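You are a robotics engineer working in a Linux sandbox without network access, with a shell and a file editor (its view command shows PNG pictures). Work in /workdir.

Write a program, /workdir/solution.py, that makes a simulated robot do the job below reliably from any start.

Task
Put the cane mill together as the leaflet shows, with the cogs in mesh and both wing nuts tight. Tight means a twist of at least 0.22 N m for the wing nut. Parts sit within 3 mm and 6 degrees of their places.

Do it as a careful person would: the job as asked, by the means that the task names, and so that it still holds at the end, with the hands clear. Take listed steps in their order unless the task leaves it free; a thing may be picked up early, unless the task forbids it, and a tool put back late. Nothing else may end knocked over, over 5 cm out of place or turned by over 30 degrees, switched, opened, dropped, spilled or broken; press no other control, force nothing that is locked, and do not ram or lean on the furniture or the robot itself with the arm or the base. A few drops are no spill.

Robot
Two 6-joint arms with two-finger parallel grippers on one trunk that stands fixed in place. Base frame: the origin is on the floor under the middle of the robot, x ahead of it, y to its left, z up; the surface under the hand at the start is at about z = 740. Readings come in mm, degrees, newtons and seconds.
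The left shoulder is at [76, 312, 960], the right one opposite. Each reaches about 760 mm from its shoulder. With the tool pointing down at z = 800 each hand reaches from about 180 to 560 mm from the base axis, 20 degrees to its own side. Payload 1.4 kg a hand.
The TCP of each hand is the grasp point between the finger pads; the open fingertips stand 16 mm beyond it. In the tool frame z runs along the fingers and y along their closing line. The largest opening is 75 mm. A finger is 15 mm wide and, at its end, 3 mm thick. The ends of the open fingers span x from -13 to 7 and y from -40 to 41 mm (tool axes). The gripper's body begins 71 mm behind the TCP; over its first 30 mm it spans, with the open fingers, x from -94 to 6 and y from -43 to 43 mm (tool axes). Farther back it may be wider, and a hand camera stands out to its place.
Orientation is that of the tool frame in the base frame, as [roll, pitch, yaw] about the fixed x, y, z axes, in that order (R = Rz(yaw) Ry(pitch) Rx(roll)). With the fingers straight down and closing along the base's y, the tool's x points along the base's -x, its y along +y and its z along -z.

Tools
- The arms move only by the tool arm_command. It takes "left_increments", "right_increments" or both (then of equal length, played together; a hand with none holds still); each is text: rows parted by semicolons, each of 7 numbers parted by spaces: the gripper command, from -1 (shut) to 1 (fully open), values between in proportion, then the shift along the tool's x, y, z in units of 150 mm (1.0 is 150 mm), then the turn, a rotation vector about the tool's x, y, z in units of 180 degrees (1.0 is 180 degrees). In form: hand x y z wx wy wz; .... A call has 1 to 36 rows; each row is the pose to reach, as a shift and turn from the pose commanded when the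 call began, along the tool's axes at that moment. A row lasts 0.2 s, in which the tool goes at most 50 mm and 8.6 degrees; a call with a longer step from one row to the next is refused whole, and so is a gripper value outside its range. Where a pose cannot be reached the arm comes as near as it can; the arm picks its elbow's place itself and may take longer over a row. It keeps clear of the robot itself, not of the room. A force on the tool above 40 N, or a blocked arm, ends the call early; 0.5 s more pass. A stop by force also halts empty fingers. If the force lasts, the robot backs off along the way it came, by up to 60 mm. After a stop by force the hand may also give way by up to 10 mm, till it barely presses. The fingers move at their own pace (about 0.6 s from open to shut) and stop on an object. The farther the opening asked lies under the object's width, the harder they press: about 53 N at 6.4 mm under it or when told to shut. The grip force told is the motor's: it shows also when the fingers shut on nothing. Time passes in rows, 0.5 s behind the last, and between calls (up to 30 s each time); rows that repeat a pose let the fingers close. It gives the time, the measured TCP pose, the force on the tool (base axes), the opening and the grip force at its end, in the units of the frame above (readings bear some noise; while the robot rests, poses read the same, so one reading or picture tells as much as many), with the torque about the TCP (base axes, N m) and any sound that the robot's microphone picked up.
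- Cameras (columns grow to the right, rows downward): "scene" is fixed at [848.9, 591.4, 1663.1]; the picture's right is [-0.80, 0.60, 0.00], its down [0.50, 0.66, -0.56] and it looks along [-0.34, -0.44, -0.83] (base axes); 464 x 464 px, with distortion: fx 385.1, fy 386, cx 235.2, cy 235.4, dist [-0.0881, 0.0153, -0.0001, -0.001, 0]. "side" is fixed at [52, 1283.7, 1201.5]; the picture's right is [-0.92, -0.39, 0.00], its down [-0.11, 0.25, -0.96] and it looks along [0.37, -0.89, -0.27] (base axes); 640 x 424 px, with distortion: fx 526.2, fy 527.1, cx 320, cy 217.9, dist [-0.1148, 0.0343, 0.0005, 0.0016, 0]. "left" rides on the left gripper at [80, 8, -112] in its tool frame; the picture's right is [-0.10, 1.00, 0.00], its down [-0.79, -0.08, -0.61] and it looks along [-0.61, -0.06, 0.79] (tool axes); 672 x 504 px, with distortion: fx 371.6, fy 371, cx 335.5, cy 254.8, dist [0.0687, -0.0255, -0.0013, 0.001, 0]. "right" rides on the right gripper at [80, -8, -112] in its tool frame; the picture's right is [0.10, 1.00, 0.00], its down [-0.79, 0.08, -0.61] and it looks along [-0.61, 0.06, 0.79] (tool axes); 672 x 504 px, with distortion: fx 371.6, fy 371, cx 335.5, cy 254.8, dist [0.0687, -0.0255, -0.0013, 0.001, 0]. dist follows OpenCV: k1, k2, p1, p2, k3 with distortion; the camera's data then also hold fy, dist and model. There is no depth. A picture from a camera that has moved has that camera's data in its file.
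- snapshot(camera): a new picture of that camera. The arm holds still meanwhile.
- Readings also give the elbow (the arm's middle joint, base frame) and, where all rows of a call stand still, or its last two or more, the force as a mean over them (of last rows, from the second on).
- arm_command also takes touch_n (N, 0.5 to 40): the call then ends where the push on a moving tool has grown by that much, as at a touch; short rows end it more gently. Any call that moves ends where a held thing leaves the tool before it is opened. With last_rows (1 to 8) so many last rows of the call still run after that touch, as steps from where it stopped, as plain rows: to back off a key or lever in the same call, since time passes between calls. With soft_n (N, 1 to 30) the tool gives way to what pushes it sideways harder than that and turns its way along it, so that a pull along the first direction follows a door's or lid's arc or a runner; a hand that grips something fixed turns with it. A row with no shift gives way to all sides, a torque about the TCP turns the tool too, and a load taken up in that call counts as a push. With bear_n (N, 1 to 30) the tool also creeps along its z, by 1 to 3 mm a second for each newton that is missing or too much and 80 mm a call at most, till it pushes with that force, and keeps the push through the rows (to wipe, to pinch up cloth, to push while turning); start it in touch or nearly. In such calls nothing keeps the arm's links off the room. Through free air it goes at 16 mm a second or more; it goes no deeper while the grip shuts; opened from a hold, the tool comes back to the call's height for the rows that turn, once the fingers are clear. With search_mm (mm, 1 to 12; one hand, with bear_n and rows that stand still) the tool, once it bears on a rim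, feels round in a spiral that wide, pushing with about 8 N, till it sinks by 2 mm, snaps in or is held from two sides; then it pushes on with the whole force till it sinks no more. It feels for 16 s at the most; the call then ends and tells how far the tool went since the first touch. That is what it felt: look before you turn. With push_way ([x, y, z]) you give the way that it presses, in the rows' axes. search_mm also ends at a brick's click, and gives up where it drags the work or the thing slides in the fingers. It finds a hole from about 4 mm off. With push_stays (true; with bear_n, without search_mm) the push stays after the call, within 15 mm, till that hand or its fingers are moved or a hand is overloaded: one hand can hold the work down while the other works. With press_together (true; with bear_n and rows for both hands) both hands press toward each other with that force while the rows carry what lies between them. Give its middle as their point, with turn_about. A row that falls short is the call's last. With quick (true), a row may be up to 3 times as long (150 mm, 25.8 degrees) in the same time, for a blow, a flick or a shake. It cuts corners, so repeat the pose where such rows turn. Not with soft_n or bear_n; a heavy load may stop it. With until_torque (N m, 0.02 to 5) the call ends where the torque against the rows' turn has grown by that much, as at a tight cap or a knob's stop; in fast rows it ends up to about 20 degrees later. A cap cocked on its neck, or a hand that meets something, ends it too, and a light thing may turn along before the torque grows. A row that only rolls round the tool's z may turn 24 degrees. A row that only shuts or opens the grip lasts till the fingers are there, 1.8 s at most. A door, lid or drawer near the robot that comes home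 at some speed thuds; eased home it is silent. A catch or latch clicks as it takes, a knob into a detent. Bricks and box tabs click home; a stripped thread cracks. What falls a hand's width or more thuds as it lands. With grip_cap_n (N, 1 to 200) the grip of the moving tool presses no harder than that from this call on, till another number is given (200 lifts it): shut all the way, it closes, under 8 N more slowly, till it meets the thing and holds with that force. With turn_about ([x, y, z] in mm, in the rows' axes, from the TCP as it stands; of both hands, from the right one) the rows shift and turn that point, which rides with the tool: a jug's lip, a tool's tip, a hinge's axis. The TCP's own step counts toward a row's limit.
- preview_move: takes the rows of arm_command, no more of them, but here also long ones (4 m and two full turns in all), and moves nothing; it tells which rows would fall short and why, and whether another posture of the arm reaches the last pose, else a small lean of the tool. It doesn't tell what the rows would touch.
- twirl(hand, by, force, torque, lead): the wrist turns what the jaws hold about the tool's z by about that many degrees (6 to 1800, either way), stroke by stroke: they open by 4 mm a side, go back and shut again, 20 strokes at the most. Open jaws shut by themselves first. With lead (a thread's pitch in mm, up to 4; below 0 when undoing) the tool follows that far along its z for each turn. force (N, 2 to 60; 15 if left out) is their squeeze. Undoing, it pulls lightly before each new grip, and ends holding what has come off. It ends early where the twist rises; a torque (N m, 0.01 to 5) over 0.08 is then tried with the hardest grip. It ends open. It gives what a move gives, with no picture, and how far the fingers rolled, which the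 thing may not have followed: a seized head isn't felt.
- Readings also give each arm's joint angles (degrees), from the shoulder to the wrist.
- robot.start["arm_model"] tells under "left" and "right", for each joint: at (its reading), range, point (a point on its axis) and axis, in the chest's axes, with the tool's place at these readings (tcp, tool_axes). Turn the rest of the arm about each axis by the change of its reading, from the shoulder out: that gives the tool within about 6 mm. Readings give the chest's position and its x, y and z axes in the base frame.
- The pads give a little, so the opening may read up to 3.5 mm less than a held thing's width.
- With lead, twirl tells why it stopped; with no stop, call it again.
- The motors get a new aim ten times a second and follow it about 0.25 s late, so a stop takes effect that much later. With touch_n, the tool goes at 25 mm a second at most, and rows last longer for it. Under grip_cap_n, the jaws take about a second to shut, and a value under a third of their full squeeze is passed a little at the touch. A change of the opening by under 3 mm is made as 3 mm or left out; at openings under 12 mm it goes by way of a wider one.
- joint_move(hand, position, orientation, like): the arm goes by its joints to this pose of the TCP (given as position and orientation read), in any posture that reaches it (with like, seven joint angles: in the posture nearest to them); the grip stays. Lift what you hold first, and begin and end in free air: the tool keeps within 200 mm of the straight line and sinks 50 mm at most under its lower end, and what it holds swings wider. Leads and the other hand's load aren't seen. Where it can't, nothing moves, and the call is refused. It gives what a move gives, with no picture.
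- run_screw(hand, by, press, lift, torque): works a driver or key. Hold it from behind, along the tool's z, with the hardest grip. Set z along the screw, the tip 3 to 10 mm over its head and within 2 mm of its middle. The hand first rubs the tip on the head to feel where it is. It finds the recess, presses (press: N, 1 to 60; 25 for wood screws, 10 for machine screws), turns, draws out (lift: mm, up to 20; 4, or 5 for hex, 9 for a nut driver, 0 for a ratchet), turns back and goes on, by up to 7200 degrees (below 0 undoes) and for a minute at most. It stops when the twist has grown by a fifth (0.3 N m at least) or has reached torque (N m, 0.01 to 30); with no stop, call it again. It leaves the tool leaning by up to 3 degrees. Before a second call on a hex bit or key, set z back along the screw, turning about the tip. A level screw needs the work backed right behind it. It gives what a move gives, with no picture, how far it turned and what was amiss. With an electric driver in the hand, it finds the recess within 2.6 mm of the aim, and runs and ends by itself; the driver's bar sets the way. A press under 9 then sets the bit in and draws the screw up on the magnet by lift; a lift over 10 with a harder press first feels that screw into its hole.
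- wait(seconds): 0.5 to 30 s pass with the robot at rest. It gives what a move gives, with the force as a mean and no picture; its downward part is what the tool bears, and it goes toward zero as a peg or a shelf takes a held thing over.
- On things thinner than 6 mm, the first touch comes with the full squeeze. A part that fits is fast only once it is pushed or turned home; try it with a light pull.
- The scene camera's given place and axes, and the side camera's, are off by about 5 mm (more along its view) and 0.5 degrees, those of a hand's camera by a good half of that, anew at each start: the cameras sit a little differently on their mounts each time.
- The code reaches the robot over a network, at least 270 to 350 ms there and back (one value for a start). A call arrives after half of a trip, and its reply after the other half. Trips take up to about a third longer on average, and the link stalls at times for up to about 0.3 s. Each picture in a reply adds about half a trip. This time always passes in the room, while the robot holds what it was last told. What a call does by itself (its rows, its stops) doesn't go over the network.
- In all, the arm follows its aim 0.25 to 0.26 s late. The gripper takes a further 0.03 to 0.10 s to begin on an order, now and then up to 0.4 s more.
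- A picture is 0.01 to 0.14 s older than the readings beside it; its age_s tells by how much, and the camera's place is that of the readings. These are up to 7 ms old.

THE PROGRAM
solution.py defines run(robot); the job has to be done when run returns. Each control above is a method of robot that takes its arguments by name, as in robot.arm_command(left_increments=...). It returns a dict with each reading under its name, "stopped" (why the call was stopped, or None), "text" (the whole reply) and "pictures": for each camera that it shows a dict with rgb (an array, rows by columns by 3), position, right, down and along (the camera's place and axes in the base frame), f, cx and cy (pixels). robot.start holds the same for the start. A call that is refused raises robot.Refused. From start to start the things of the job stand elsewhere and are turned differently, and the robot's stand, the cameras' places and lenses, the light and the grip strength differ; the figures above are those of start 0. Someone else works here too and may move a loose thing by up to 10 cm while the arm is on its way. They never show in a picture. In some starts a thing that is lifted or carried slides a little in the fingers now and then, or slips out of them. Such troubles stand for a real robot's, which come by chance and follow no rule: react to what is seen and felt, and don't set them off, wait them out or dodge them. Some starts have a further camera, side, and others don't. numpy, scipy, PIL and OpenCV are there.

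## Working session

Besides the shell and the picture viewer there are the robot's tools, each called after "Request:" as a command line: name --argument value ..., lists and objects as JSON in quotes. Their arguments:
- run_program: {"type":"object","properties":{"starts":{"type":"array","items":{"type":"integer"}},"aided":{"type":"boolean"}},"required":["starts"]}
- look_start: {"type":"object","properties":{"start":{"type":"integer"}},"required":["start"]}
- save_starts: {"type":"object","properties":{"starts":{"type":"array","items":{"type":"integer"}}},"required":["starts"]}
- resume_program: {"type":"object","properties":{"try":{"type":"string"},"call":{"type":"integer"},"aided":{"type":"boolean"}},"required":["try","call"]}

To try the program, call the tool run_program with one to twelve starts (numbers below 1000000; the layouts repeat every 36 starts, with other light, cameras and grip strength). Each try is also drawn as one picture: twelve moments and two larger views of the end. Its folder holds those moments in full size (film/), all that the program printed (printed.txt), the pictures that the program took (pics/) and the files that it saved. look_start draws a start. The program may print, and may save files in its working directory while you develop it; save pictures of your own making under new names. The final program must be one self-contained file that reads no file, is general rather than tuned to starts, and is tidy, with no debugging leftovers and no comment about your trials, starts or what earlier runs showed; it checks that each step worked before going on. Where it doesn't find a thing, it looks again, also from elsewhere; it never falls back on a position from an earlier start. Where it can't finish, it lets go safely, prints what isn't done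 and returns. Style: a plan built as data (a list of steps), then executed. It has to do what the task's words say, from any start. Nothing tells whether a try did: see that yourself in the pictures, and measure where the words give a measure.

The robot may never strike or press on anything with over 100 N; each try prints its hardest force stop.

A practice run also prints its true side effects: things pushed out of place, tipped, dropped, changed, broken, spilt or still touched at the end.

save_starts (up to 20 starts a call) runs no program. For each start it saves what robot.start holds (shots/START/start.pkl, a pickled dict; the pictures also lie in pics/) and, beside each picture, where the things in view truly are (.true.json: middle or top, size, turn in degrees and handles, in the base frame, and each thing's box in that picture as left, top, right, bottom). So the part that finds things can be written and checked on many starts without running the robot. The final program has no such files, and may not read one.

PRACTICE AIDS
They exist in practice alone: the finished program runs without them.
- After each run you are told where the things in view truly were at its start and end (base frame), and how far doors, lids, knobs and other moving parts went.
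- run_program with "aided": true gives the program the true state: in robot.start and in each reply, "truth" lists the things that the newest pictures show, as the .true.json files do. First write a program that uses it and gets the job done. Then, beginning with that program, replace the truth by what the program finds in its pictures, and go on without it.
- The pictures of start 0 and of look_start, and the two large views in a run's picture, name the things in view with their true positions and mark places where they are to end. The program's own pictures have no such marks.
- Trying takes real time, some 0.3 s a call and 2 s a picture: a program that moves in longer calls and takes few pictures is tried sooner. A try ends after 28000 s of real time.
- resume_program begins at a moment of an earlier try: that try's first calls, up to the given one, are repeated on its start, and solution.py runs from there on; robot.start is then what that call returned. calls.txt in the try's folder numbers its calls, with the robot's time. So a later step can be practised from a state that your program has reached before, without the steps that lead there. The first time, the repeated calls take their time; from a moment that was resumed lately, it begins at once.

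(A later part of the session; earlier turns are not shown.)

```bash
cd /workdir; cat src/j_grasp.py src/k_put.py
```

```text
# ---------------------------------------------------------------------------- taking a thing

END, TIP, PAD = (0, 0, 13), (0, 0, 9), (-3, 0, 1)       # places between the fingers, in the tool's frame
SQUARE, LENGTHWISE, CROSSWISE = (0, 90, 180, 270), (0, 180), (90, 270)


class Grip(NamedTuple):
    """A way to hold a thing: its point lies at the pad, across the width. A rough one will not do for fitting."""
    point: tuple
    width: float
    pad: tuple
    headings: tuple = tuple(range(0, 360, 10))      # of the hand, in the thing's frame
    cost: float = 0.0
    rough: bool = False

    def tool(self, heading, pitch):
        """The tool's pose in the thing's frame."""
        R = aimed(heading, pitch)
        return Pose(self.point - R @ self.pad, R)


GRIPS = {
    "bush": [Grip((0, 0, 17), 28, TIP), Grip((0, 0, 2.5), 20, TIP, cost=3, rough=True)],
    "side roller": [Grip((0, 0, 104), 12, PAD)],
    "drive roller": [Grip((0, 0, 106), 12, PAD)],
    "post": [Grip((0, 0, 56), 30, PAD, SQUARE), Grip((0, 0, 68), 30, PAD, SQUARE, 1), Grip((0, 0, 60), 30, TIP, SQUARE, 3)],
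    "beam": [Grip((x, 0, 11), 44, TIP, LENGTHWISE, abs(x) / 6, abs(x) > 20) for x in (0, -15, 15, -35, 35, -60, 60)],
    "guide": [Grip((0, 0, 48), 66, PAD, CROSSWISE), Grip((0, 0, 48), 14, PAD, LENGTHWISE),
              *[Grip((0, y, 45), 66, TIP, CROSSWISE, 3, True) for y in (-4, 4)]],
    "strainer": [Grip((0, 0, 18), 44, TIP), Grip((0, 0, 21), 44, TIP, cost=1), Grip((0, 0, 8), 44, TIP, cost=3, rough=True)],
    "crank": [Grip((0, 0, 14), 26, TIP, LENGTHWISE), Grip((0, 0, 22.5), 26, TIP, CROSSWISE, 2),
              Grip((60, 0, 9), 16, TIP, LENGTHWISE, 3)],
    "grip": [Grip((0, 0, 26), 25, PAD), Grip((0, 0, 28), 25, TIP, cost=3)],
    "wing nut": [Grip((0, 0, 10), 16.4, TIP, LENGTHWISE),
                 *[Grip((0, y, 15), 43, END, CROSSWISE, 7, True) for y in (-3, 3)]],
}


class Hold(NamedTuple):
    """A plan for one hand to carry a thing: the tool in the thing's frame, and where the thing goes."""
    cost: float
    arm: Arm
    thing: Thing
    grip: Grip
    tool: Pose
    goal: Pose


def gape(width, spare):
    return min(75.0, width + 2 * spare)


def plan_hold(cell, arm, thing, start, goal, step=None):
    """The best way for this arm to carry the thing from start to the goal: a step's place, or one on the table."""
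    rise, let_go = (max(step.entry, step.via[2]), step.let_go) if step else (20.0, 0.0)
    ends, others = (start, goal.shifted(UP * let_go)), cell.besides(thing)

    @functools.lru_cache(None)
    def strain(end, grip, heading, pitch):
        tool = ends[end] @ grip.tool(heading, pitch)
        if abs(tool.R[2, 1]) > 0.12 or tool.R[2, 2] > -0.3 or tool.R[2, 0] > 0.65:
            return np.inf
        *_, lean, roll = unchain(tool.shifted(-arm.shoulder))
        if abs(roll) > HIGHEST[5] + 5:
            return np.inf
        room = min(arm.room(tool.shifted(UP * height)) for height in (0, rise + 18 - let_go if end else 50))
        return np.inf if room < 1 else 30 / (room + 1) + abs(roll) / 40 + abs(lean) / 25 + 2.2 * abs(tool.R[2, 0] / tool.R[2, 2])

    @functools.lru_cache(None)
    def squeeze(end, grip, heading, pitch):
        balls, tool = hand_balls(2 * round(gape(grip.width, 5) / 2), arm.side), grip.tool(heading, pitch)
        if (thing.model.gaps(tool(balls[:, :3])) - balls[:, 3] - 6 * (balls[:, 2] < -60)).min() < 1:
            return np.inf
        postures = [arm.posture_for((ends[end] @ tool).shifted(UP * height)) for height in (0, 12, 25, 45)]
        opening = gape(grip.width, 4 if end else 8)
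        gap = cell.clearances(arm, postures, others, opening, tips=False).min()
        return np.inf if gap < 1.5 or cell.clearances(arm, postures[:1], others, opening)[0] < -2 else 24 / min(gap, 12) - 2

    ways, period = [], PERIODS.get(thing.kind, 10)
    grips = [grip for grip in GRIPS[thing.kind] if not (step and grip.rough)]
    for grip, pitch in itertools.product(grips, range(-180, 180, 5)):
        for heading in grip.headings:
            first = grip.cost + strain(0, grip, heading, pitch)
            for spin in range(0, 360, period) if first < np.inf else ():
                cost = first + strain(1, grip, (heading + spin) % 360, pitch)
                ways += [(cost, grip, heading, pitch, spin)] * int(cost < np.inf)
    best, least = None, np.inf
    for cost, grip, heading, pitch, spin in sorted(ways, key=lambda way: way[0]):
        if cost < least:
            cost += squeeze(0, grip, heading, pitch)
        if cost < least:
            cost += squeeze(1, grip, (heading + spin) % 360, pitch)
        if cost < least:
            best, least = Hold(cost, arm, thing, grip, grip.tool(heading, pitch), goal @ upright(0, 0, 0, spin)), cost
    return best


def cheapest(holds):
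    return min(filter(None, holds), key=lambda hold: hold.cost, default=None)


def close_on(arm, goal):
    """From just over it, brings the open fingers to the goal pose."""
    arm.aim(TIP, goal, 1.5)
    for short in (2.0, 0.3, 0.0):
        if arm.tool(TIP)[2] - goal(TIP)[2] > 1.3:
            arm.sink(TIP, goal(TIP)[2] + short, free=short > 1)


def seize(cell, hold):
    """Goes over the thing, looks at it from near and from nearer, and grips it."""
    arm, thing, width = hold.arm, hold.thing, hold.grip.width
    others, spin = cell.besides(thing), thing.kind in PERIODS or thing.pose.tilt > 45

    def over(height):
        return (thing.pose @ hold.tool).shifted(UP * height)

    cell.make_way(arm, [over(0)])
    cell.go(arm, cell.way_out(arm, over(60), gape(width, 14)), opening=gape(width, 14), rest=2)
    support = pin_down(cell.picture(arm), thing, others, 8, 8 * spin, DEPTHS)
    note("far", support, thing.pose.p)
    if support < 0.27:
        raise Lost(thing, "is not where it was")
    arm.slide(over(25), opening=gape(width, 8), rest=2)
    nearer = pin_down(cell.picture(arm), thing, others, 4, 3 * spin, DEPTHS[:3])
    note("near", nearer, thing.pose.p)
    if nearer < 0.45 * support:
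        raise Lost(thing, "has been moved")
    arm.slide(over(10), 40, rest=2)
    close_on(arm, over(0))
    grasp = arm.tool.inv() @ thing.pose
    arm.grip(0, grip_cap_n=200)
    if abs(arm.width - width + 1) > 3.5:
        arm.slacken(gape(max(width, arm.width), 8))
        arm.slide(over(60), 40, learn=False)
        raise Lost(thing, "was missed by the fingers")
    point = grasp(hold.grip.point)
    if len(hold.grip.headings) <= len(SQUARE):
        grasp = grasp.turned_about(point, turn(np.degrees(np.cross(grasp.R @ hold.tool.R[:, 1], (0, 1, 0)))))
    arm.held, arm.grasp, arm.span = thing, grasp.shifted((0, -point[1], 0)), arm.width


def lift(cell, arm):
    """Raises the held thing straight up until it is free of all others."""
    others, skin = cell.besides(arm.held), arm.tool(arm.load())
    for rise in (48, 70, 100, 130):
        if min(other.model.gaps(other.pose.inv()(skin + UP * rise)).min() for other in others) > 3:
            break
    arm.slide(arm.tool.shifted(UP * rise), 40, learn=False)


def let_go(cell, arm, pose):
    """Opens the fingers as far as there is room, and rises till the camera shows the thing."""
    thing, spares = arm.held, (10, 8, 6, 4)
    roomy = [cell.clearances(arm, [arm.posture], opening=gape(arm.width, spare), tips=False)[0] > 3 for spare in spares]
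    arm.held, thing.pose = None, pose
    arm.slacken(gape(arm.width, spares[np.argmax(roomy[:-1] + [True])]))
    top = thing.pose(thing.model.corners)[:, 2].max()
    arm.slide(arm.tool.shifted(UP * max(top + 30 - arm.tool.p[2], 25)), 50, rest=2, learn=False)


# ----------------------------------------------------------------------------- fitting a part

class Step(NamedTuple):
    """One piece of work on one part."""
    name: str
    work: Callable
    kind: str
    place: Pose             # in the bed's frame
    entry: float = 0.0      # how far over its place the part begins to go in
    onto: tuple = ()        # the earlier steps whose parts it meets, from the first to the last
    via: tuple = (0, 0, 0)  # a point that it has to come by, counted from its place
    let_go: float = 0.0     # how far over its place it may be let go
    twist: float = 0.0      # how far it is turned to the right before it is let go
    hands: tuple = ("left", "right")


YAW_PLAY = {"post": 2.0, "side roller": 3.0, "drive roller": 1.5, "guide": 0.7, "beam": 0.3, "crank": 1.0}
TRIES = 10


def shifted_goal(cell, step, goal, which=0):
    """The goal, moved along with one of the parts that the thing has to meet."""
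    if not step.onto:
        return goal
    part, mouth = cell.built[step.onto[which]], goal.p + UP * step.entry
    move = part.pose @ part.seat.inv()
    return goal.nudged(np.r_[(move(mouth) - mouth)[:2], 0, 0, 0, move.yaw * (step.kind == "crank")])


def receivers(cell, step):
    """The parts that the step has to meet, and how far each may have moved."""
    parts = [cell.built[name] for name in step.onto]
    return {part: loose(0.5, 0.5, 0.3, *[0.05 if part.kind == "beam" else 0.4] * 2,
                        {"beam": 0.3, "bush": 0}.get(part.kind, 3)) for part in parts}


def lowest_hold(cell, arm, goal, entry):
    """How far over the goal the hand has to let go so that it touches nothing."""
    heights = np.arange(0, entry, 1.0)[:12]
    postures = [arm.posture_for(goal.shifted(UP * height) @ arm.grasp.inv()) for height in heights]
    return heights[np.argmax(np.r_[cell.clearances(arm, postures)[:-1] > 0, True])]


def feel_in(cell, arm, step, seat, count):
    """From just over its place, lowers the held thing into it; tells whether it got to the bottom.

    Each further try aims a little to another side, and the later ones also feel round for the hole.
    """
    mouth, goal, entry = shifted_goal(cell, step, seat), shifted_goal(cell, step, seat, -1), step.entry
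    floor, outward = lowest_hold(cell, arm, goal, entry), (goal.p - arm.shoulder) * (1, 1, 0)
    offset = (0.4 * np.eye(3) + 0.7 * min(count, 2) * rot_z(137 * count - 137)) @ outward / norm(outward)

    def height():
        return (arm.tool @ arm.grasp).p[2] - goal.p[2]

    def push(force):
        return Push(-force * UP, arm.grasp.p)

    miss = arm.aim(arm.grasp.p, mouth.shifted(offset + UP * entry) @ arm.grasp.inv(), 0.7, YAW_PLAY.get(step.kind))
    note("aimed", miss, floor, mouth)
    arm.sink(arm.grasp.p, goal.p[2] + entry - 3)
    note("sunk", mouth)
    arm.press(push(5))
    note("pressed", mouth)
    if count >= 3 and count % 2 and height() > entry - 4.5:
        arm.send([arm.sent] * 2, bear_n=4, search_mm=5, push_way=list(-arm.tool.R[2]))
        note("searched", mouth)
    for again, force in enumerate((3, 6, 6)):
        if again and floor + 4 < height() < entry - 4.5:
            cell.look(arm)
            note("stuck", goal)
            arm.slide(goal.shifted(UP * (height() + 2)) @ arm.grasp.inv(), 20, learn=False)
        if floor + 2 + 2 * (again > 1) < height() < entry - 4.5:
            arm.slide(goal.shifted(UP * (floor - 2)) @ arm.grasp.inv(), 45, push=push(force), learn=False)
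            note("home", goal)
    return height() < min(floor + 4, entry - 4.5) and norm(((arm.tool @ arm.grasp).p - goal.p)[:2]) < 7


def bring(cell, arm, step, goal):
    """Carries the held thing to over its goal, with the other hand's camera looking on."""
    via = cell.bed.pose.R @ (*step.via[:2], max(step.via[2], step.entry))
    ends = [goal.shifted(shift) @ arm.grasp.inv() for shift in (via + 22 * UP, 0 * UP)]
    cell.make_way(arm, ends)
    cell.go(arm, cell.way_out(arm, ends[0]), rest=2)
    cell.watch(arm, ends, [Thing(step.kind, goal.shifted(UP * (step.entry + 10))), *receivers(cell, step)])
    cell.look(arm)
    note("staged", goal)
    near = shifted_goal(cell, step, goal).shifted(via + 12 * UP) @ arm.grasp.inv()
    if any(step.via) or norm((arm.tool.p - near.p)[:2]) > 10:
        arm.slide(near, 30, rest=2, learn=False)


def in_place(cell, step, thing):
    """Whether the thing sits in the step's place; how it is turned counts where pegs or rods decide that."""
    miss = thing.pose.minus(shifted_goal(cell, step, cell.bed.pose @ step.place, -1))
    if step.twist:
        miss[2] = max(miss[2], 0) if miss[2] > -10 else miss[2]
    return (norm(miss[:3]) < 3.5 and thing.pose.tilt < 6
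            and (thing.kind not in ("guide", "beam") or abs(wrap(miss[5], 180)) < 5))


def check_seat(cell, arm, thing, entry):
    """Looks where the thing that the arm has let go has come to rest."""
    views, goal, found = cell.look(arm), thing.pose, []
    for rise, aside in ((0, 0), (4, 0), (8, 0), (entry, 0), (0, 18), (entry, 12)):
        thing.pose = goal.shifted(UP * rise)
        if aside:
            search(views, thing, cell.things, loose(aside, aside, 0, 0, 0, 10 * (thing.kind in PERIODS)), (10, 6, 4, 2))
        fit(views, [thing], cell.things, {thing: loose(1, 1, 2, 1, 1, 3 * (thing.kind in PERIODS))}, (4, 3, 2, 1.5, 1, 1))
        found.append((edge_support(views, thing, cell.things)[0] - 0.08 * (rise + aside > 0), thing.pose))
    support, thing.pose = max(found, key=lambda pair: pair[0])
    note("left", thing.pose.minus(goal), tuple(pair[0] for pair in found))
    if support < 0.36:
        thing.pose = goal
        raise Lost(thing, "is not to be seen in its place")


def put(cell, arm, step, seat):
    """Carries the held thing to its seat, fits it there, lets go and looks how it sits."""
    thing = arm.held
    bring(cell, arm, step, seat)
    for count in range(TRIES):
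        arm.slide(shifted_goal(cell, step, seat).shifted(UP * (step.entry + 10)) @ arm.grasp.inv(), 30, rest=2, learn=False)
        cell.look(arm, receivers(cell, step))
        note("looked", shifted_goal(cell, step, seat), *[thing.pose.minus(thing.seat) for thing in receivers(cell, step)])
        if feel_in(cell, arm, step, seat, count):
            break
        arm.slide(arm.tool.shifted(UP * (seat.p[2] + step.entry + 20 - (arm.tool @ arm.grasp).p[2])), 40, learn=False)
    else:
        raise Trouble(f"the {thing.kind} does not go into its place")
    goal = shifted_goal(cell, step, seat, -1)
    if step.twist:
        arm.follow(arm.arc(arm.tool, goal.p, -step.twist, 35), Push(-4 * UP, arm.grasp.p), learn=False)
        goal = Pose(goal.p, rot_z((arm.tool @ arm.grasp).yaw))
        note("twisted", goal)
    let_go(cell, arm, goal)
    check_seat(cell, arm, thing, step.entry)
```

```bash
cd /workdir; cat src/l_relay.py src/m_nut.py src/y_plan.py; cat dev/lib.py dev/harness.py dev/x2.py
```

```text
# ------------------------------------------------------------- setting a part down on the way

def resting_places(cell, thing, stance, period):
    """Poses in this stance, turned in various ways, on free table near the middle."""
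    others, skin = cell.besides(thing), thing.model.skin(9)
    spots = sorted(itertools.product(range(330, 640, 20), range(-440, 441, 40)),
                   key=lambda spot: norm(np.subtract(spot, cell.bed.pose((0, -155, 0))[:2]) * (1.5, 1)))
    for yaw in range(0, period, 30):
        turned = upright(0, 0, TABLE, cell.bed.pose.yaw + yaw) @ stance
        for spot in spots:
            pose = turned.shifted((*(spot - turned(thing.model.middle)[:2]), 0))
            points = pose(skin)
            if points[:, 0].min() > NEAR_EDGE + 25 and all(
                    other.model.gaps(other.pose.inv()(points)).min() > 28 for other in others):
                yield pose
                break


def plan_carry(cell, step, things):
    """The next carry of one of the things, and whether it leads to the step's place or to a stop on the table.

    At a stop the thing changes hands, is turned, or is stood up by a quarter turn.
    """
    def to_place(thing, start):
        return cheapest(plan_hold(cell, cell.arms[hand], thing, start, cell.bed.pose @ step.place, step)
                        for hand in step.hands)

    direct = cheapest(to_place(thing, thing.pose) for thing in things)
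    best, least = direct, direct.cost if direct else np.inf
    for stance in STANCES[step.kind][step.kind.endswith("roller"):2]:
        for thing in things if least > (60 if stance.tilt > 45 else 13) else ():
            for stop in resting_places(cell, thing, stance, 360 if stance.tilt > 45 else PERIODS.get(thing.kind, 30)):
                onward = getattr(to_place(thing, stop), "cost", 40) + 2
                hold = onward < least and cheapest(plan_hold(cell, arm, thing, thing.pose, stop) for arm in cell.arms.values())
                if hold and onward + 0.3 * hold.cost < least:
                    best, least = hold, onward + 0.3 * hold.cost
    if not best:
        raise Trouble(f"no hand can carry the {step.kind} to its place")
    return best, best is direct


def set_down(cell, arm, goal):
    """Carries the held thing to the goal on the table and lets go of it there."""
    thing, tool = arm.held, goal @ arm.grasp.inv()
    cell.make_way(arm, [tool])
    cell.go(arm, cell.way_out(arm, tool.shifted(UP * 40)))
    arm.slide(tool.shifted(UP * 14), 50, learn=False)
    arm.slide(tool.shifted(UP * -2), 15, push=Push(-1.5 * UP), learn=False)
    note("down", goal)
    let_go(cell, arm, goal)
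    support = pin_down(cell.picture(arm), thing, cell.besides(thing), 8, 8, DEPTHS)
    note("rests", support, thing.pose.minus(goal))
    if support < 0.3:
        raise Lost(thing, "has not stayed where it was set down")


def set_aside(cell, arm):
    """Frees the hand by setting what it holds on the table."""
    thing = arm.held
    for stance in STANCES[thing.kind]:
        for pose in resting_places(cell, thing, stance, 360):
            tool = pose @ arm.grasp.inv()
            if arm.room(tool) > 3 and cell.clearances(arm, [arm.posture_for(tool)], cell.besides(thing), 75)[0] > 0:
                return set_down(cell, arm, pose)


def fit_part(cell, step):
    """Builds in a part of the step's kind. One that has been dropped is taken first."""
    for _ in range(7):
        things = sorted(cell.loose(step.kind), key=lambda thing: thing.pose.p[0])
        for thing in things:
            if in_place(cell, step, thing):
                seat, period = cell.bed.pose @ step.place, PERIODS.get(thing.kind, 1)
                thing.seat = seat @ upright(0, 0, 0, period * round((thing.pose.yaw - seat.yaw) / period))
                if thing.kind in LANDMARKS:
                    thing.pose = upright(*(thing.pose.p + seat.p)[:2] / 2, seat.p[2], thing.pose.yaw)
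                return thing
        strays = [thing for thing in things if thing.pose.tilt > 10 or thing.pose.p[2] > TABLE + 12]
        hold, direct = plan_carry(cell, step, strays or things[:3])
        note("plan", direct, hold.arm.name, hold.cost, (hold.goal @ hold.tool).R[:, 2] * 10, hold.grip.point)
        seize(cell, hold)
        lift(cell, hold.arm)
        note("took", hold.arm.width, np.array(hold.arm.reply[hold.arm.name + "_wrist_force"]), hold.arm.grasp.inv().p - hold.tool.p)
        checkpoint(step.name + "_held", goal=hold.goal)
        if direct:
            put(cell, hold.arm, step, hold.goal)
        else:
            set_down(cell, hold.arm, hold.goal)
    raise Trouble(f"the {step.kind} cannot be brought to its place")


# ------------------------------------------------------------------- turning a part in its place

def find_turn(views, thing, scene, spins):
    """Fits a thing that may have turned about its axis by one of these angles; returns how well it shows."""
    start, found = thing.pose, []
    for spin in spins:
        thing.pose = start @ upright(0, 0, 0, spin)
        fit(views, [thing], scene, {thing: loose(0.6, 0.6, 1, 0, 0, 8)}, (6, 4, 3, 2, 1.5, 1))
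        found.append((edge_support(views, thing, scene)[0] - 0.0005 * abs(spin), thing.pose))
        if found[-1][0] > 0.6:
            break
    support, thing.pose = max(found, key=lambda pair: pair[0])
    return support


def square_up(cell, step):
    """Looks how a part that is built in is turned, and turns it till it stands as the leaflet shows."""
    thing, riders = cell.built[step.onto[0]], [cell.built[name] for name in step.onto[1:]]
    seat, period = cell.bed.pose @ step.place, PERIODS[step.kind]
    spins = sorted(range(-min(period // 2, 60), min(period // 2, 60) + 1, 3 if period > 180 else 15), key=abs)
    for swing in (0, 30, -30, 15, -15):
        before = thing.pose
        view = cell.face(cell.arms[step.hands[0]], thing.pose(thing.model.middle), 230, 20, swing)
        support = find_turn([view], thing, cell.besides(*riders), spins)
        angle = wrap(seat.yaw - thing.pose.yaw, period)
        note("square", support, angle)
        if support < 0.3:
            thing.pose = before
            continue
        for rider in riders:
            rider.pose = thing.pose @ before.inv() @ rider.pose
        if abs(angle) < 3:
            return thing
        hold = cheapest(plan_hold(cell, arm, thing, thing.pose, thing.pose, step) for arm in cell.arms.values())
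        if not hold:
            break
        arm = hold.arm
        seize(cell, hold)
        angle = wrap(seat.yaw - (arm.tool @ arm.grasp).yaw, period)
        arm.follow(arm.arc(arm.tool, thing.pose.p, angle, 15), learn=False)
        let_go(cell, arm, Pose(thing.pose.p, rot_z((arm.tool @ arm.grasp).yaw)))
    raise Trouble(f"the {step.kind} does not stand square")


# ---------------------------------------------------------------------- tightening a wing nut
# The hand cannot stand upright over a rod. It leans and goes round the rod, stroke by stroke.

SWEEP, THREAD = 130.0, 1.25             # degrees of the longest stroke; mm per turn
NUT_GAPE, NUT_SQUEEZE = 58.0, 16.0      # the light grip gives way if the nut seats in a quick stroke
WING_PLAY = 23.0                        # degrees that the wings can turn between fingers that hold the hub
SEATED, TIGHT = 0.3, 0.5                # N m as read, with friction: the twist that ends a stroke, and the last one


def stroke_length(wings, near_seat):
    """How far before its end a stroke begins, given how far before that end the wings point.

    Where the fingers cannot lie along the wings, they shut so that they drive the nut on, or,
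    near its seat, on the ends of the wings.
    """
    wings = (wings - 30) % 180 + 30
    return wings if wings < SWEEP else wings - 84 if near_seat else SWEEP


def tighten(cell, step):
    """Runs a wing nut down its rod, and twists it until it is tight."""
    arm, nut, axis = cell.arms[step.hands[0]], cell.built[step.onto[0]], cell.bed.pose(step.place.p)
    middle = np.degrees(np.arctan2(*(axis - arm.shoulder)[1::-1]))
    last, near_seat = middle - SWEEP / 2, False

    def height():
        return nut.pose.p[2] - axis[2]

    def hand(heading, rise=0.0):
        return upright(*axis, heading) @ Grip((0, 0, max(height() + 8.5, 10) + rise), 0, TIP).tool(0, pitch)

    def heading():
        return wrap(arm.tool.yaw + 180)

    def first():
        return last + stroke_length(nut.pose.yaw - last, near_seat)

    def twist():
        return arm.reply[arm.name + "_moment"][2]

    def go_round(goal, pace, **options):
        return arm.follow(arm.arc(hand(heading()), axis, goal - heading(), pace), learn=False, **options)

    def look():
        nut.pose = upright(*axis[:2], nut.pose.p[2], nut.pose.yaw)
        support = find_turn(cell.look(arm), nut, cell.things, (0, 15, 30, -15, 50, 70, 90, -40, -65))
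        note("nut", support, nut.pose.p - axis, nut.pose.yaw, heading(), arm.tool(TIP) - axis)
        if support < 0.15:
            arm.slide(hand(middle, 30), 50, learn=False)
            raise Lost(nut, "is not to be seen on its rod")

    def stroke():
        """Turns the gripped nut to the end of the sweep; tells whether it has come to resist."""
        start, ahead = heading(), wrap(nut.pose.yaw - heading(), 180)
        ahead = ahead if arm.width > 39 else np.clip(ahead, -WING_PLAY, WING_PLAY)
        stopped = go_round(last, 14 if near_seat else 55, until_torque=SEATED, quick=not near_seat)
        nut.pose = upright(*nut.pose.p + UP * (heading() - start) * THREAD / 360, heading() + ahead)
        note("stroke", start, ahead, heading(), arm.width, twist() * 100, stopped and stopped[20:70])
        return "torque" in (stopped or "") or twist() > TIGHT

    def holds_twist():
        arm.slacken()
        arm.grip(0, grip_cap_n=200)
        start = heading()
        for asked in np.arange(0.6, 2.5, 0.25) * TIGHT:
            arm.press(Push(twist=-asked))
            note("twist", asked * 100, heading(), arm.width, (arm.sent - arm.posture - arm.bias)[3:], np.array(arm.reply[arm.name + "_moment"]) * 100, np.array(arm.reply[arm.name + "_wrist_force"]))
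            if start - heading() > 12 or arm.width < 13:
                break
            if twist() > TIGHT:
                return True
        return False

    for pitch in range(15, 37, 2):
        if min(arm.room(hand(last + turned, 5)) for turned in (0, SWEEP)) > 6:
            break
    note("pitch", pitch, last)
    cell.other(arm).watching = False
    cell.make_way(arm, [hand(last + turned) for turned in (0, SWEEP / 2, SWEEP)])
    cell.go(arm, hand(middle, 35), opening=NUT_GAPE, rest=2)
    look()
    arm.slide(hand(middle), 30, learn=False)
    for _ in range(36):
        go_round(first(), 70, quick=True, rest=2)
        look()
        near_seat = near_seat or height() < 1.5
        if abs(first() - heading()) > 5:
            go_round(first(), 60)
        if abs(hand(0)(TIP)[2] - arm.tool(TIP)[2]) > 3:
            arm.sink(TIP, hand(0)(TIP)[2], 25)
        arm.grip(0, grip_cap_n=NUT_SQUEEZE)
        note("gripped", arm.width)
        askew = 19 < arm.width < 39
        resists = askew or stroke()
        near_seat, tight = near_seat or resists, resists and not askew and height() < 4 and holds_twist()
        arm.slacken(NUT_GAPE)
        if tight:
            break
    go_round(middle, 70)
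    arm.slide(hand(middle, 35), 50, learn=False)
    if not tight:
        raise Trouble("the wing nut does not get tight")
    return nut


# ---------------------------------------------------------------------------------- the plan

LEFT, MIDDLE, RIGHT = HOLES
LEFT_ROD, RIGHT_ROD = RODS
PLAN = [
    Step("strainer", fit_part, "strainer", upright(*RECESS, -9), 9, let_go=3),
    Step("left lower bush", fit_part, "bush", upright(LEFT, 0, -11.3), 11.3, let_go=4),
    Step("middle lower bush", fit_part, "bush", upright(MIDDLE, 0, -11.3), 11.3, let_go=4),
    Step("right lower bush", fit_part, "bush", upright(RIGHT, 0, -11.3), 11.3, let_go=4),
    Step("right post", fit_part, "post", upright(RIGHT_ROD, 0, 0), 114),
    Step("left post", fit_part, "post", upright(LEFT_ROD, 0, 0), 114),
    Step("right roller", fit_part, "side roller", upright(RIGHT, 0, -8, 15), 15, ("right lower bush",)),
    Step("drive roller", fit_part, "drive roller", upright(MIDDLE, 0, -8), 15, ("middle lower bush",), via=(-9, 0, 0)),
    Step("left roller", fit_part, "side roller", upright(LEFT, 0, -8, 15), 15, ("left lower bush",), via=(-7, 0, 0)),
    Step("left post square", square_up, "post", upright(LEFT_ROD, 0, 0), onto=("left post",), hands=("left",)),
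    Step("right post square", square_up, "post", upright(RIGHT_ROD, 0, 0), onto=("right post",), hands=("right",)),
    Step("guide", fit_part, "guide", upright(26, -44, 0), 10),
    Step("beam", fit_part, "beam", upright(0, 0, 82), 32, via=(0, 0, 56)),
    Step("right wing nut", fit_part, "wing nut", upright(RIGHT_ROD, 0, 107.5, 160), 6.5, twist=90, hands=("right",)),
    Step("right wing nut tight", tighten, "wing nut", upright(RIGHT_ROD, 0, 100), onto=("right wing nut",), hands=("right",)),
    Step("left wing nut", fit_part, "wing nut", upright(LEFT_ROD, 0, 107.5, 115), 6.5, twist=90, hands=("left",)),
    Step("left wing nut tight", tighten, "wing nut", upright(LEFT_ROD, 0, 100), onto=("left wing nut",), hands=("left",)),
    Step("right upper bush", fit_part, "bush", upright(RIGHT, 0, 88.5), 16.5, ("right roller", "beam"), let_go=4),
    Step("middle upper bush", fit_part, "bush", upright(MIDDLE, 0, 88.5), 49.5, ("drive roller", "beam"), let_go=4),
    Step("left upper bush", fit_part, "bush", upright(LEFT, 0, 88.5), 16.5, ("left roller", "beam"), let_go=4),
    Step("crank", fit_part, "crank", upright(MIDDLE, 0, 122), 16, ("drive roller",)),
    Step("crank square", square_up, "crank", upright(MIDDLE, 0, 122), onto=("crank",), hands=("right",)),
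    Step("grip", fit_part, "grip", upright(118, 0, 134), 31, ("crank",)),
    Step("crank still square", square_up, "crank", upright(MIDDLE, 0, 122), onto=("crank", "grip"), hands=("right",)),
]


def undone(cell):
    return [step for step in PLAN if step.name not in cell.built]


def carry_out(cell, step):
    """Tries one step. After a trouble it frees the hands; a step whose part has gone astray counts as not done."""
    try:
        find_missing(cell)
        cell.built[step.name] = step.work(cell, step)
    except (Trouble, cell.robot.Refused) as trouble:
        print(f"{step.name}: {trouble}")
        if isinstance(trouble, Lost):
            cell.things.remove(trouble.thing)
            cell.missing.append(trouble.thing)
            cell.built = {name: thing for name, thing in cell.built.items() if thing is not trouble.thing}
        free_hands(cell)


def assemble(cell):
    """Works through the plan, always at its first step that is not done."""
    tries = collections.Counter()
    while undone(cell):
        step = undone(cell)[0]
        tries[step.name] += 1
        if tries[step.name] > 7:
            raise Trouble(f"the step '{step.name}' keeps failing")
        note(step.name)
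        carry_out(cell, step)
        checkpoint(step.name)


def free_hands(cell):
    for arm in cell.arms.values():
        with contextlib.suppress(Trouble, cell.robot.Refused):
            if arm.held:
                set_aside(cell, arm)
            cell.withdraw(arm)


def run(robot):
    cell = Cell(robot)
    try:
        survey(cell)
        assemble(cell)
    except (Trouble, robot.Refused, ArithmeticError, ValueError) as trouble:
        print(f"Giving up: {trouble}")
    free_hands(cell)
    for arm in cell.arms.values():
        with contextlib.suppress(Trouble, robot.Refused):
            cell.park(arm)
    print("Not done: " + ", ".join(step.name for step in undone(cell)) if undone(cell) else "The cane mill is together.")
"""loads the source pieces as one namespace"""
import glob,sys,os
os.environ.setdefault('OPENBLAS_NUM_THREADS','1')
for _f in sorted(glob.glob('/workdir/src/[a-y]_*.py')): exec(compile(open(_f).read(),_f,'exec'),globals())
sys.path.insert(0,'/workdir/dev')
import pickle
from mont import mont
np.set_printoptions(suppress=True,linewidth=200,precision=2)
def overlay(view,things,scene=None,s=2,crop=None,cols=None,pad=25,size=None):
    allp=[]
    for t in things:
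        p,tn,w=visible_edges(view,t,scene or things)
        allp.append(view.project(t.pose(p))[0])
    if crop=='auto':
        a=np.vstack(allp) if sum(map(len,allp)) else np.array([[300,200.]]);c=(a.min(0)+a.max(0))/2;r=(a.max(0)-a.min(0)).max()/2+pad;crop=(c[0]-r,c[1]-r,c[0]+r,c[1]+r)
    x0,y0,x1,y1=crop or (0,0,*view.size)
    if size: s=size/(x1-x0)
    M=np.array([[s,0,-x0*s],[0,s,-y0*s]],float)
    im=cv2.warpAffine(np.ascontiguousarray(view.rgb[:,:,::-1]),M,(int(round((x1-x0)*s)),int(round((y1-y0)*s))),flags=cv2.INTER_CUBIC)
    for k,uv in enumerate(allp):
        for u in uv: cv2.circle(im,tuple(int(v) for v in (u-[x0,y0])*s*16),16,(cols or [(255,0,255),(255,255,0),(0,255,255)])[k%len(cols or 'abc')],-1,cv2.LINE_AA,4)
    return im
def dimfit(views,build,D,free,cams=None,reaches=(4,3,2,1.5,1,1,.8,.8),prior=3.0,camsig=(1,.2),verbose=True,poses=None):
    """build(D)->list of things (or build(D,i) per view); fits D[free] and camera poses"""
    P0=[v.pose for v in views];D0=dict(D);n=len(free);nc=len(views) if cams else 0
    for reach in reaches:
        T=build(D);Td=[build({**D,k:D[k]+1e-3}) for k in free]
        H=np.zeros((n+6*nc,)*2);g=np.zeros(n+6*nc);res=[]
        for i,v in enumerate(views):
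            Ti=T[i] if isinstance(T[0],list) else T;Tdi=[x[i] if isinstance(T[0],list) else x for x in Td]
            for j,t in enumerate(Ti):
                if getattr(t,'passive',False):continue
                p,tn,w=t.model.edges(t.pose.inv()(v.pose.p));k=w>0;P=t.pose(p);k[k]=v.shows(P[k],Ti)
                if k.sum()<3:continue
                uv,nn,off,conf=match_edges(v,P[k],tn[k]@t.pose.R.T,reach);sl=edge_slopes(v,P[k],nn)
                J=np.zeros((k.sum(),n+6*nc))
                for a,x in enumerate(Tdi):
                    p2=x[j].pose(x[j].model.edges(x[j].pose.inv()(v.pose.p))[0])
                    if len(p2)==len(P):
                        d=(p2[k]-P[k])/1e-3
                        if len(d) and abs(d).max()<20:J[:,a]=(d*sl).sum(1)
                if cams:J[:,n+6*i:n+6*i+6]=-step_slopes(sl,P[k],v.pose.p)
                W=w[k]*conf/(1+(off/(0.5*reach))**2)**2/0.5**2
                H+=J.T@(J*W[:,None]);g+=J.T@(W*off);res.append(off[conf>.5])
        pw=np.r_[np.full(n,prior**-2.),np.tile([camsig[0]**-2.]*3+[camsig[1]**-2.]*3,nc)]
        e=np.r_[[D[k]-D0[k] for k in free],np.ravel([v.pose.minus(p) for v,p in zip(views,P0)][:nc])]
        H+=np.diag(pw);d=np.linalg.solve(H,g-pw*e)
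        for a,k in enumerate(free):D[k]+=d[a]
        for i in range(nc):views[i].pose=views[i].pose.nudged(d[n+6*i:n+6*i+6])
    sd=np.sqrt(np.diag(np.linalg.inv(H)))
    if verbose:print('med|res|',np.median(abs(np.concatenate(res))).round(3),' '.join(f'{k}={D[k]:.2f}({s:.2f})' for k,s in zip(free,sd)))
    return D
import json
def load(run):
    d=glob.glob(f'/workdir/runs/{run}')[0];D=pickle.load(open(d+'/log.pkl','rb'));D['dir']=d
    D['views']=[e for e in D['log'] if e['k']=='view'];D['moves']=[e for e in D['log'] if e['k']=='move']
    fs=sorted((f for f in glob.glob(d+'/pics/*.png') if not os.path.basename(f).startswith('000') and ('left' in f or 'right' in f)),key=lambda f:int(os.path.basename(f).split('_')[0]))
    for e,f in zip(D['views'][::-1],fs[::-1]):e['file']=f
    return D
def getview(D,e):
    f=e['file'];p=json.load(open(f[:-3]+'json'));p['rgb']=cv2.imread(f)[:,:,::-1]
    v=View(p);v.pose=Pose(e['p'],e['R']);v.screens=[(hand_model(round(e['width'])),Pose(*e['mount']).inv(),1.5)];return v
def things_of(L): return [Thing(k,Pose(p,R)) for k,p,R in L if k in MODELS]
NAMES={'brass bush':'bush','long drive roller':'drive roller','side roller':'side roller','mill post':'post','green top beam':'beam','cane guide':'guide','juice strainer':'strainer','red crank':'crank','crank grip':'grip'}
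def truth(s,bed=None):
    T=json.load(open(f'/workdir/shots/{s%36}/pics/000_scene.true.json'));T=T.get('things',T);out=[]
    W=(bed@upright(520,40,774,-90).inv()) if bed else Pose()
    for t in T:
        k=NAMES[t['name']];p=upright(*t['centre'][:2],t['foot_top_z'][0],t['yaw'])
        if k=='crank':p=p@upright(-57.5,0,0)
        out.append(Thing(k,W@p))
    R=[t for t in out if t.kind=='drive roller']
    if R: out.append(Thing('rack',R[0].pose@upright(0,0,-6,90)))
    return out
def survey_views(D):
    V=[]
    for e in D['views']:
        v=getview(D,e)
        if abs(v.on_level([[336,120]],774)[0][1])>220:V.append(v)
    return V
"""logging around the source pieces; exec'd into the solution namespace"""
import time,pickle,traceback,sys
LOG=[];T0=time.time()
_send,_snap=Arm.send,Arm.snapshot
def send(self,commands,opening=None,**o):
    q0=self.posture;r=_send(self,commands,opening,**o)
    p=self.reply;n=self.name
    LOG.append(dict(k='move',arm=n,t=p['t'],rows=len(commands),q0=q0,q=self.posture,sent=self.sent,ways=self.ways.copy(),bias=self.bias.copy(),band=self.band.copy(),width=self.width,held=self.held and self.held.kind,tool=self.tool.p,toolR=self.tool.R,
      force=p.get(n+'_mean force',p[n+'_wrist_force']),moment=p[n+'_moment'],text=[l for l in p['text'].split('\n') if not l.startswith(('left_','right_','chest','t:','left joints','right joints'))],caller=[f.name for f in traceback.extract_stack(limit=5)[:-1]],call=self.robot.n))
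    for k in p:
        if 'reach' in k or 'sound' in k or 'heard' in k: print('!!',k,p[k])
    if r:print('      stopped',r[:90],[v for k,v in p.items() if 'first touch' in k])
    return r
def snapshot(self):
    v=_snap(self)
    for e in [e for e in LOG if 'view' in e][:-20]:freeze(e)
    LOG.append(dict(k='view',arm=self.name,view=v,q=self.posture,width=self.width,call=self.robot.n,t=self.reply['t'],mount=(self.mount.p,self.mount.R),p0=(v.pose.p,v.pose.R),caller=[f.name for f in traceback.extract_stack(limit=5)[:-1]]));return v
def freeze(e):
    v=e.pop('view');e.update(p=v.pose.p,R=v.pose.R,things=getattr(v,'things',None))
Arm.send,Arm.snapshot=send,snapshot
class Counted:
    def __init__(s,r):s.r=r;s.n=0;s.start=r.start;s.Refused=r.Refused
    def __getattr__(s,k):
        f=getattr(s.r,k)
        def g(**a):
            s.n+=1;return f(**a)
        return g
def dump(cell):
    out=[]
    for e in LOG:
        e=dict(e)
        if 'view' in e:freeze(e)
        out.append(e)
    pickle.dump(dict(log=out,arms={n:dict(errors=a.errors) for n,a in cell.arms.items()},things=[(t.kind,t.pose.p,t.pose.R) for t in cell.things],bed=cell.bed and (cell.bed.pose.p,cell.bed.pose.R)),open('log.pkl','wb'))
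    print('real',round(time.time()-T0),'cpu',round(time.process_time()),'MB',__import__('resource').getrusage(0).ru_maxrss//1000)

_fit=fit
def fit(views,things,scene,spreads,reaches,rider=None):
    r=_fit(views,things,scene,spreads,reaches,rider)
    for v in views:
        d=dict(getattr(v,'td',{}));d.update({id(t):(t.kind,t.pose.p,t.pose.R) for t in things});v.td=d;v.things=list(d.values())
    return r
def say(*a):print(*[np.round(x,1) if isinstance(x,(np.ndarray,float,np.floating)) else x for x in a])
def _pk(v):return ('P',v.p,v.R) if isinstance(v,Pose) else v
def _up(v):return Pose(v[1],v[2]) if isinstance(v,tuple) and v and isinstance(v[0],str) and v[0]=='P' else v
def save(cell,name,**more):
    T=cell.things;A={n:{k:_pk(v) for k,v in a.__dict__.items() if k not in('robot','reply','held','first_picture')}|{'held':T.index(a.held) if a.held else None} for n,a in cell.arms.items()}
    pickle.dump(dict(call=cell.robot.n,built={k:T.index(t) for k,t in cell.built.items()},things=[{k:_pk(v) for k,v in t.__dict__.items() if k!='model' and not isinstance(v,Thing)} for t in T],arms=A,more={k:_pk(v) for k,v in more.items()}),open(f'cp_{name}.pkl','wb'))
def restore(robot,path):
    S=pickle.load(open(glob.glob(path)[0],'rb'));robot=Counted(robot);robot.n=S['call'];c=Cell.__new__(Cell);c.robot=robot;c.dice=np.random.default_rng(1);c.things=[];c.missing=[];c.arms={}
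    for d in S['things']:
        t=Thing(d['kind'],None);t.__dict__.update({k:_up(v) for k,v in d.items()});c.things.append(t)
    c.bed=c.things[0];c.built={k:c.things[i] for k,i in S['built'].items()}
    for n,d in S['arms'].items():
        a=c.arms[n]=Arm.__new__(Arm);a.span=0;a.swing=0.;a.__dict__.update({k:_up(v) for k,v in d.items()});a.robot=robot;a.held=None if d['held'] is None else c.things[d['held']];a.read(robot.start);a.first_picture=getattr(a,'first_picture',None) or json.load(open(os.path.dirname(glob.glob(path)[0])+f'/pics/000_{n}.json'))|{'rgb':np.zeros((504,672,3),np.uint8)};a.span=a.span or a.width
    return c,{k:_up(v) for k,v in S['more'].items()}
_print=print
def print(*a):
    with open('notes.txt','a') as f:_print(*a,file=f)
CELL=[]
def note(what,*a):
    cell=CELL[0];B=cell.bed.pose.R if cell.bed else np.eye(3);out=[]
    for x in a:
        if isinstance(x,Pose):
            arm=[r for r in cell.arms.values() if r.held][0];d=(arm.tool@arm.grasp).minus(x);out+=[np.r_[d[:3]@B],np.r_[d[3:]@B],'F',np.array(arm.reply[arm.name+'_wrist_force'])]
        elif isinstance(x,np.ndarray):out.append(x)
        elif isinstance(x,tuple):out+=[round(float(y),2) for y in x]
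        else:out.append(x)
    say('   ',cell.robot.n,round(max(r.reply['t'] for r in cell.arms.values())),what,*out)
_cinit=Cell.__init__
def cinit(self,robot):_cinit(self,robot);CELL[:]=[self]
Cell.__init__=cinit
_restore=restore
def restore(robot,path):
    c,M=_restore(robot,path);CELL[:]=[c];return c,M
def checkpoint(name,**more):save(CELL[0],name.replace(' ','_'),**more)
def guarded(cell,f):
    try:f()
    except Trouble as t:say('TROUBLE',t,cell.robot.n)
    except Exception:print(traceback.format_exc())
    finally:dump(cell)
def start_no():
    import re;m=re.search(r'start(\d+)',os.getcwd());return int(m.group(1)) if m else -1
STEP={s.name:s for s in PLAN}
def steps(cell,first=None,last=None):
    N=[s.name for s in PLAN]
    for step in PLAN[N.index(first) if first else 0:N.index(last)+1 if last else None]:
        if step.name in cell.built:continue
        say(step.name);carry_out(cell,step);checkpoint(step.name)
def strip_test(cell):
    global TIGHT,note
    TIGHT=1.3;n0=note;seen=[]
    def note(what,*a):
        n0(what,*a)
        if what=='twist':seen.append(1);print('      ',[l for l in cell.arms['left'].reply['text'].split('\n') if not l.startswith(('left_','right_','chest','t:','left joints','right joints'))])
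        if what=='nut' and seen:raise Trouble('test over')
    try:tighten(cell,STEP['left wing nut tight'])
    except Trouble as t:say(t)
    cell.arms['left'].slacken(58);cell.arms['left'].slide(cell.arms['left'].tool.shifted(UP*35),50,learn=False)
def finish(cell):
    free_hands(cell)
    for a in cell.arms.values():cell.park(a)
_carry=carry_out
def carry_out(cell,step):
    if max(r.reply['t'] for r in cell.arms.values())>LIMIT:raise Trouble('practice time is up')
    _carry(cell,step)
LIMIT=2600
def full(robot,after=None):
    cell=Cell(Counted(robot));guarded(cell,lambda:(survey(cell),checkpoint('survey'),assemble(cell),after and after(cell),finish(cell)))
```

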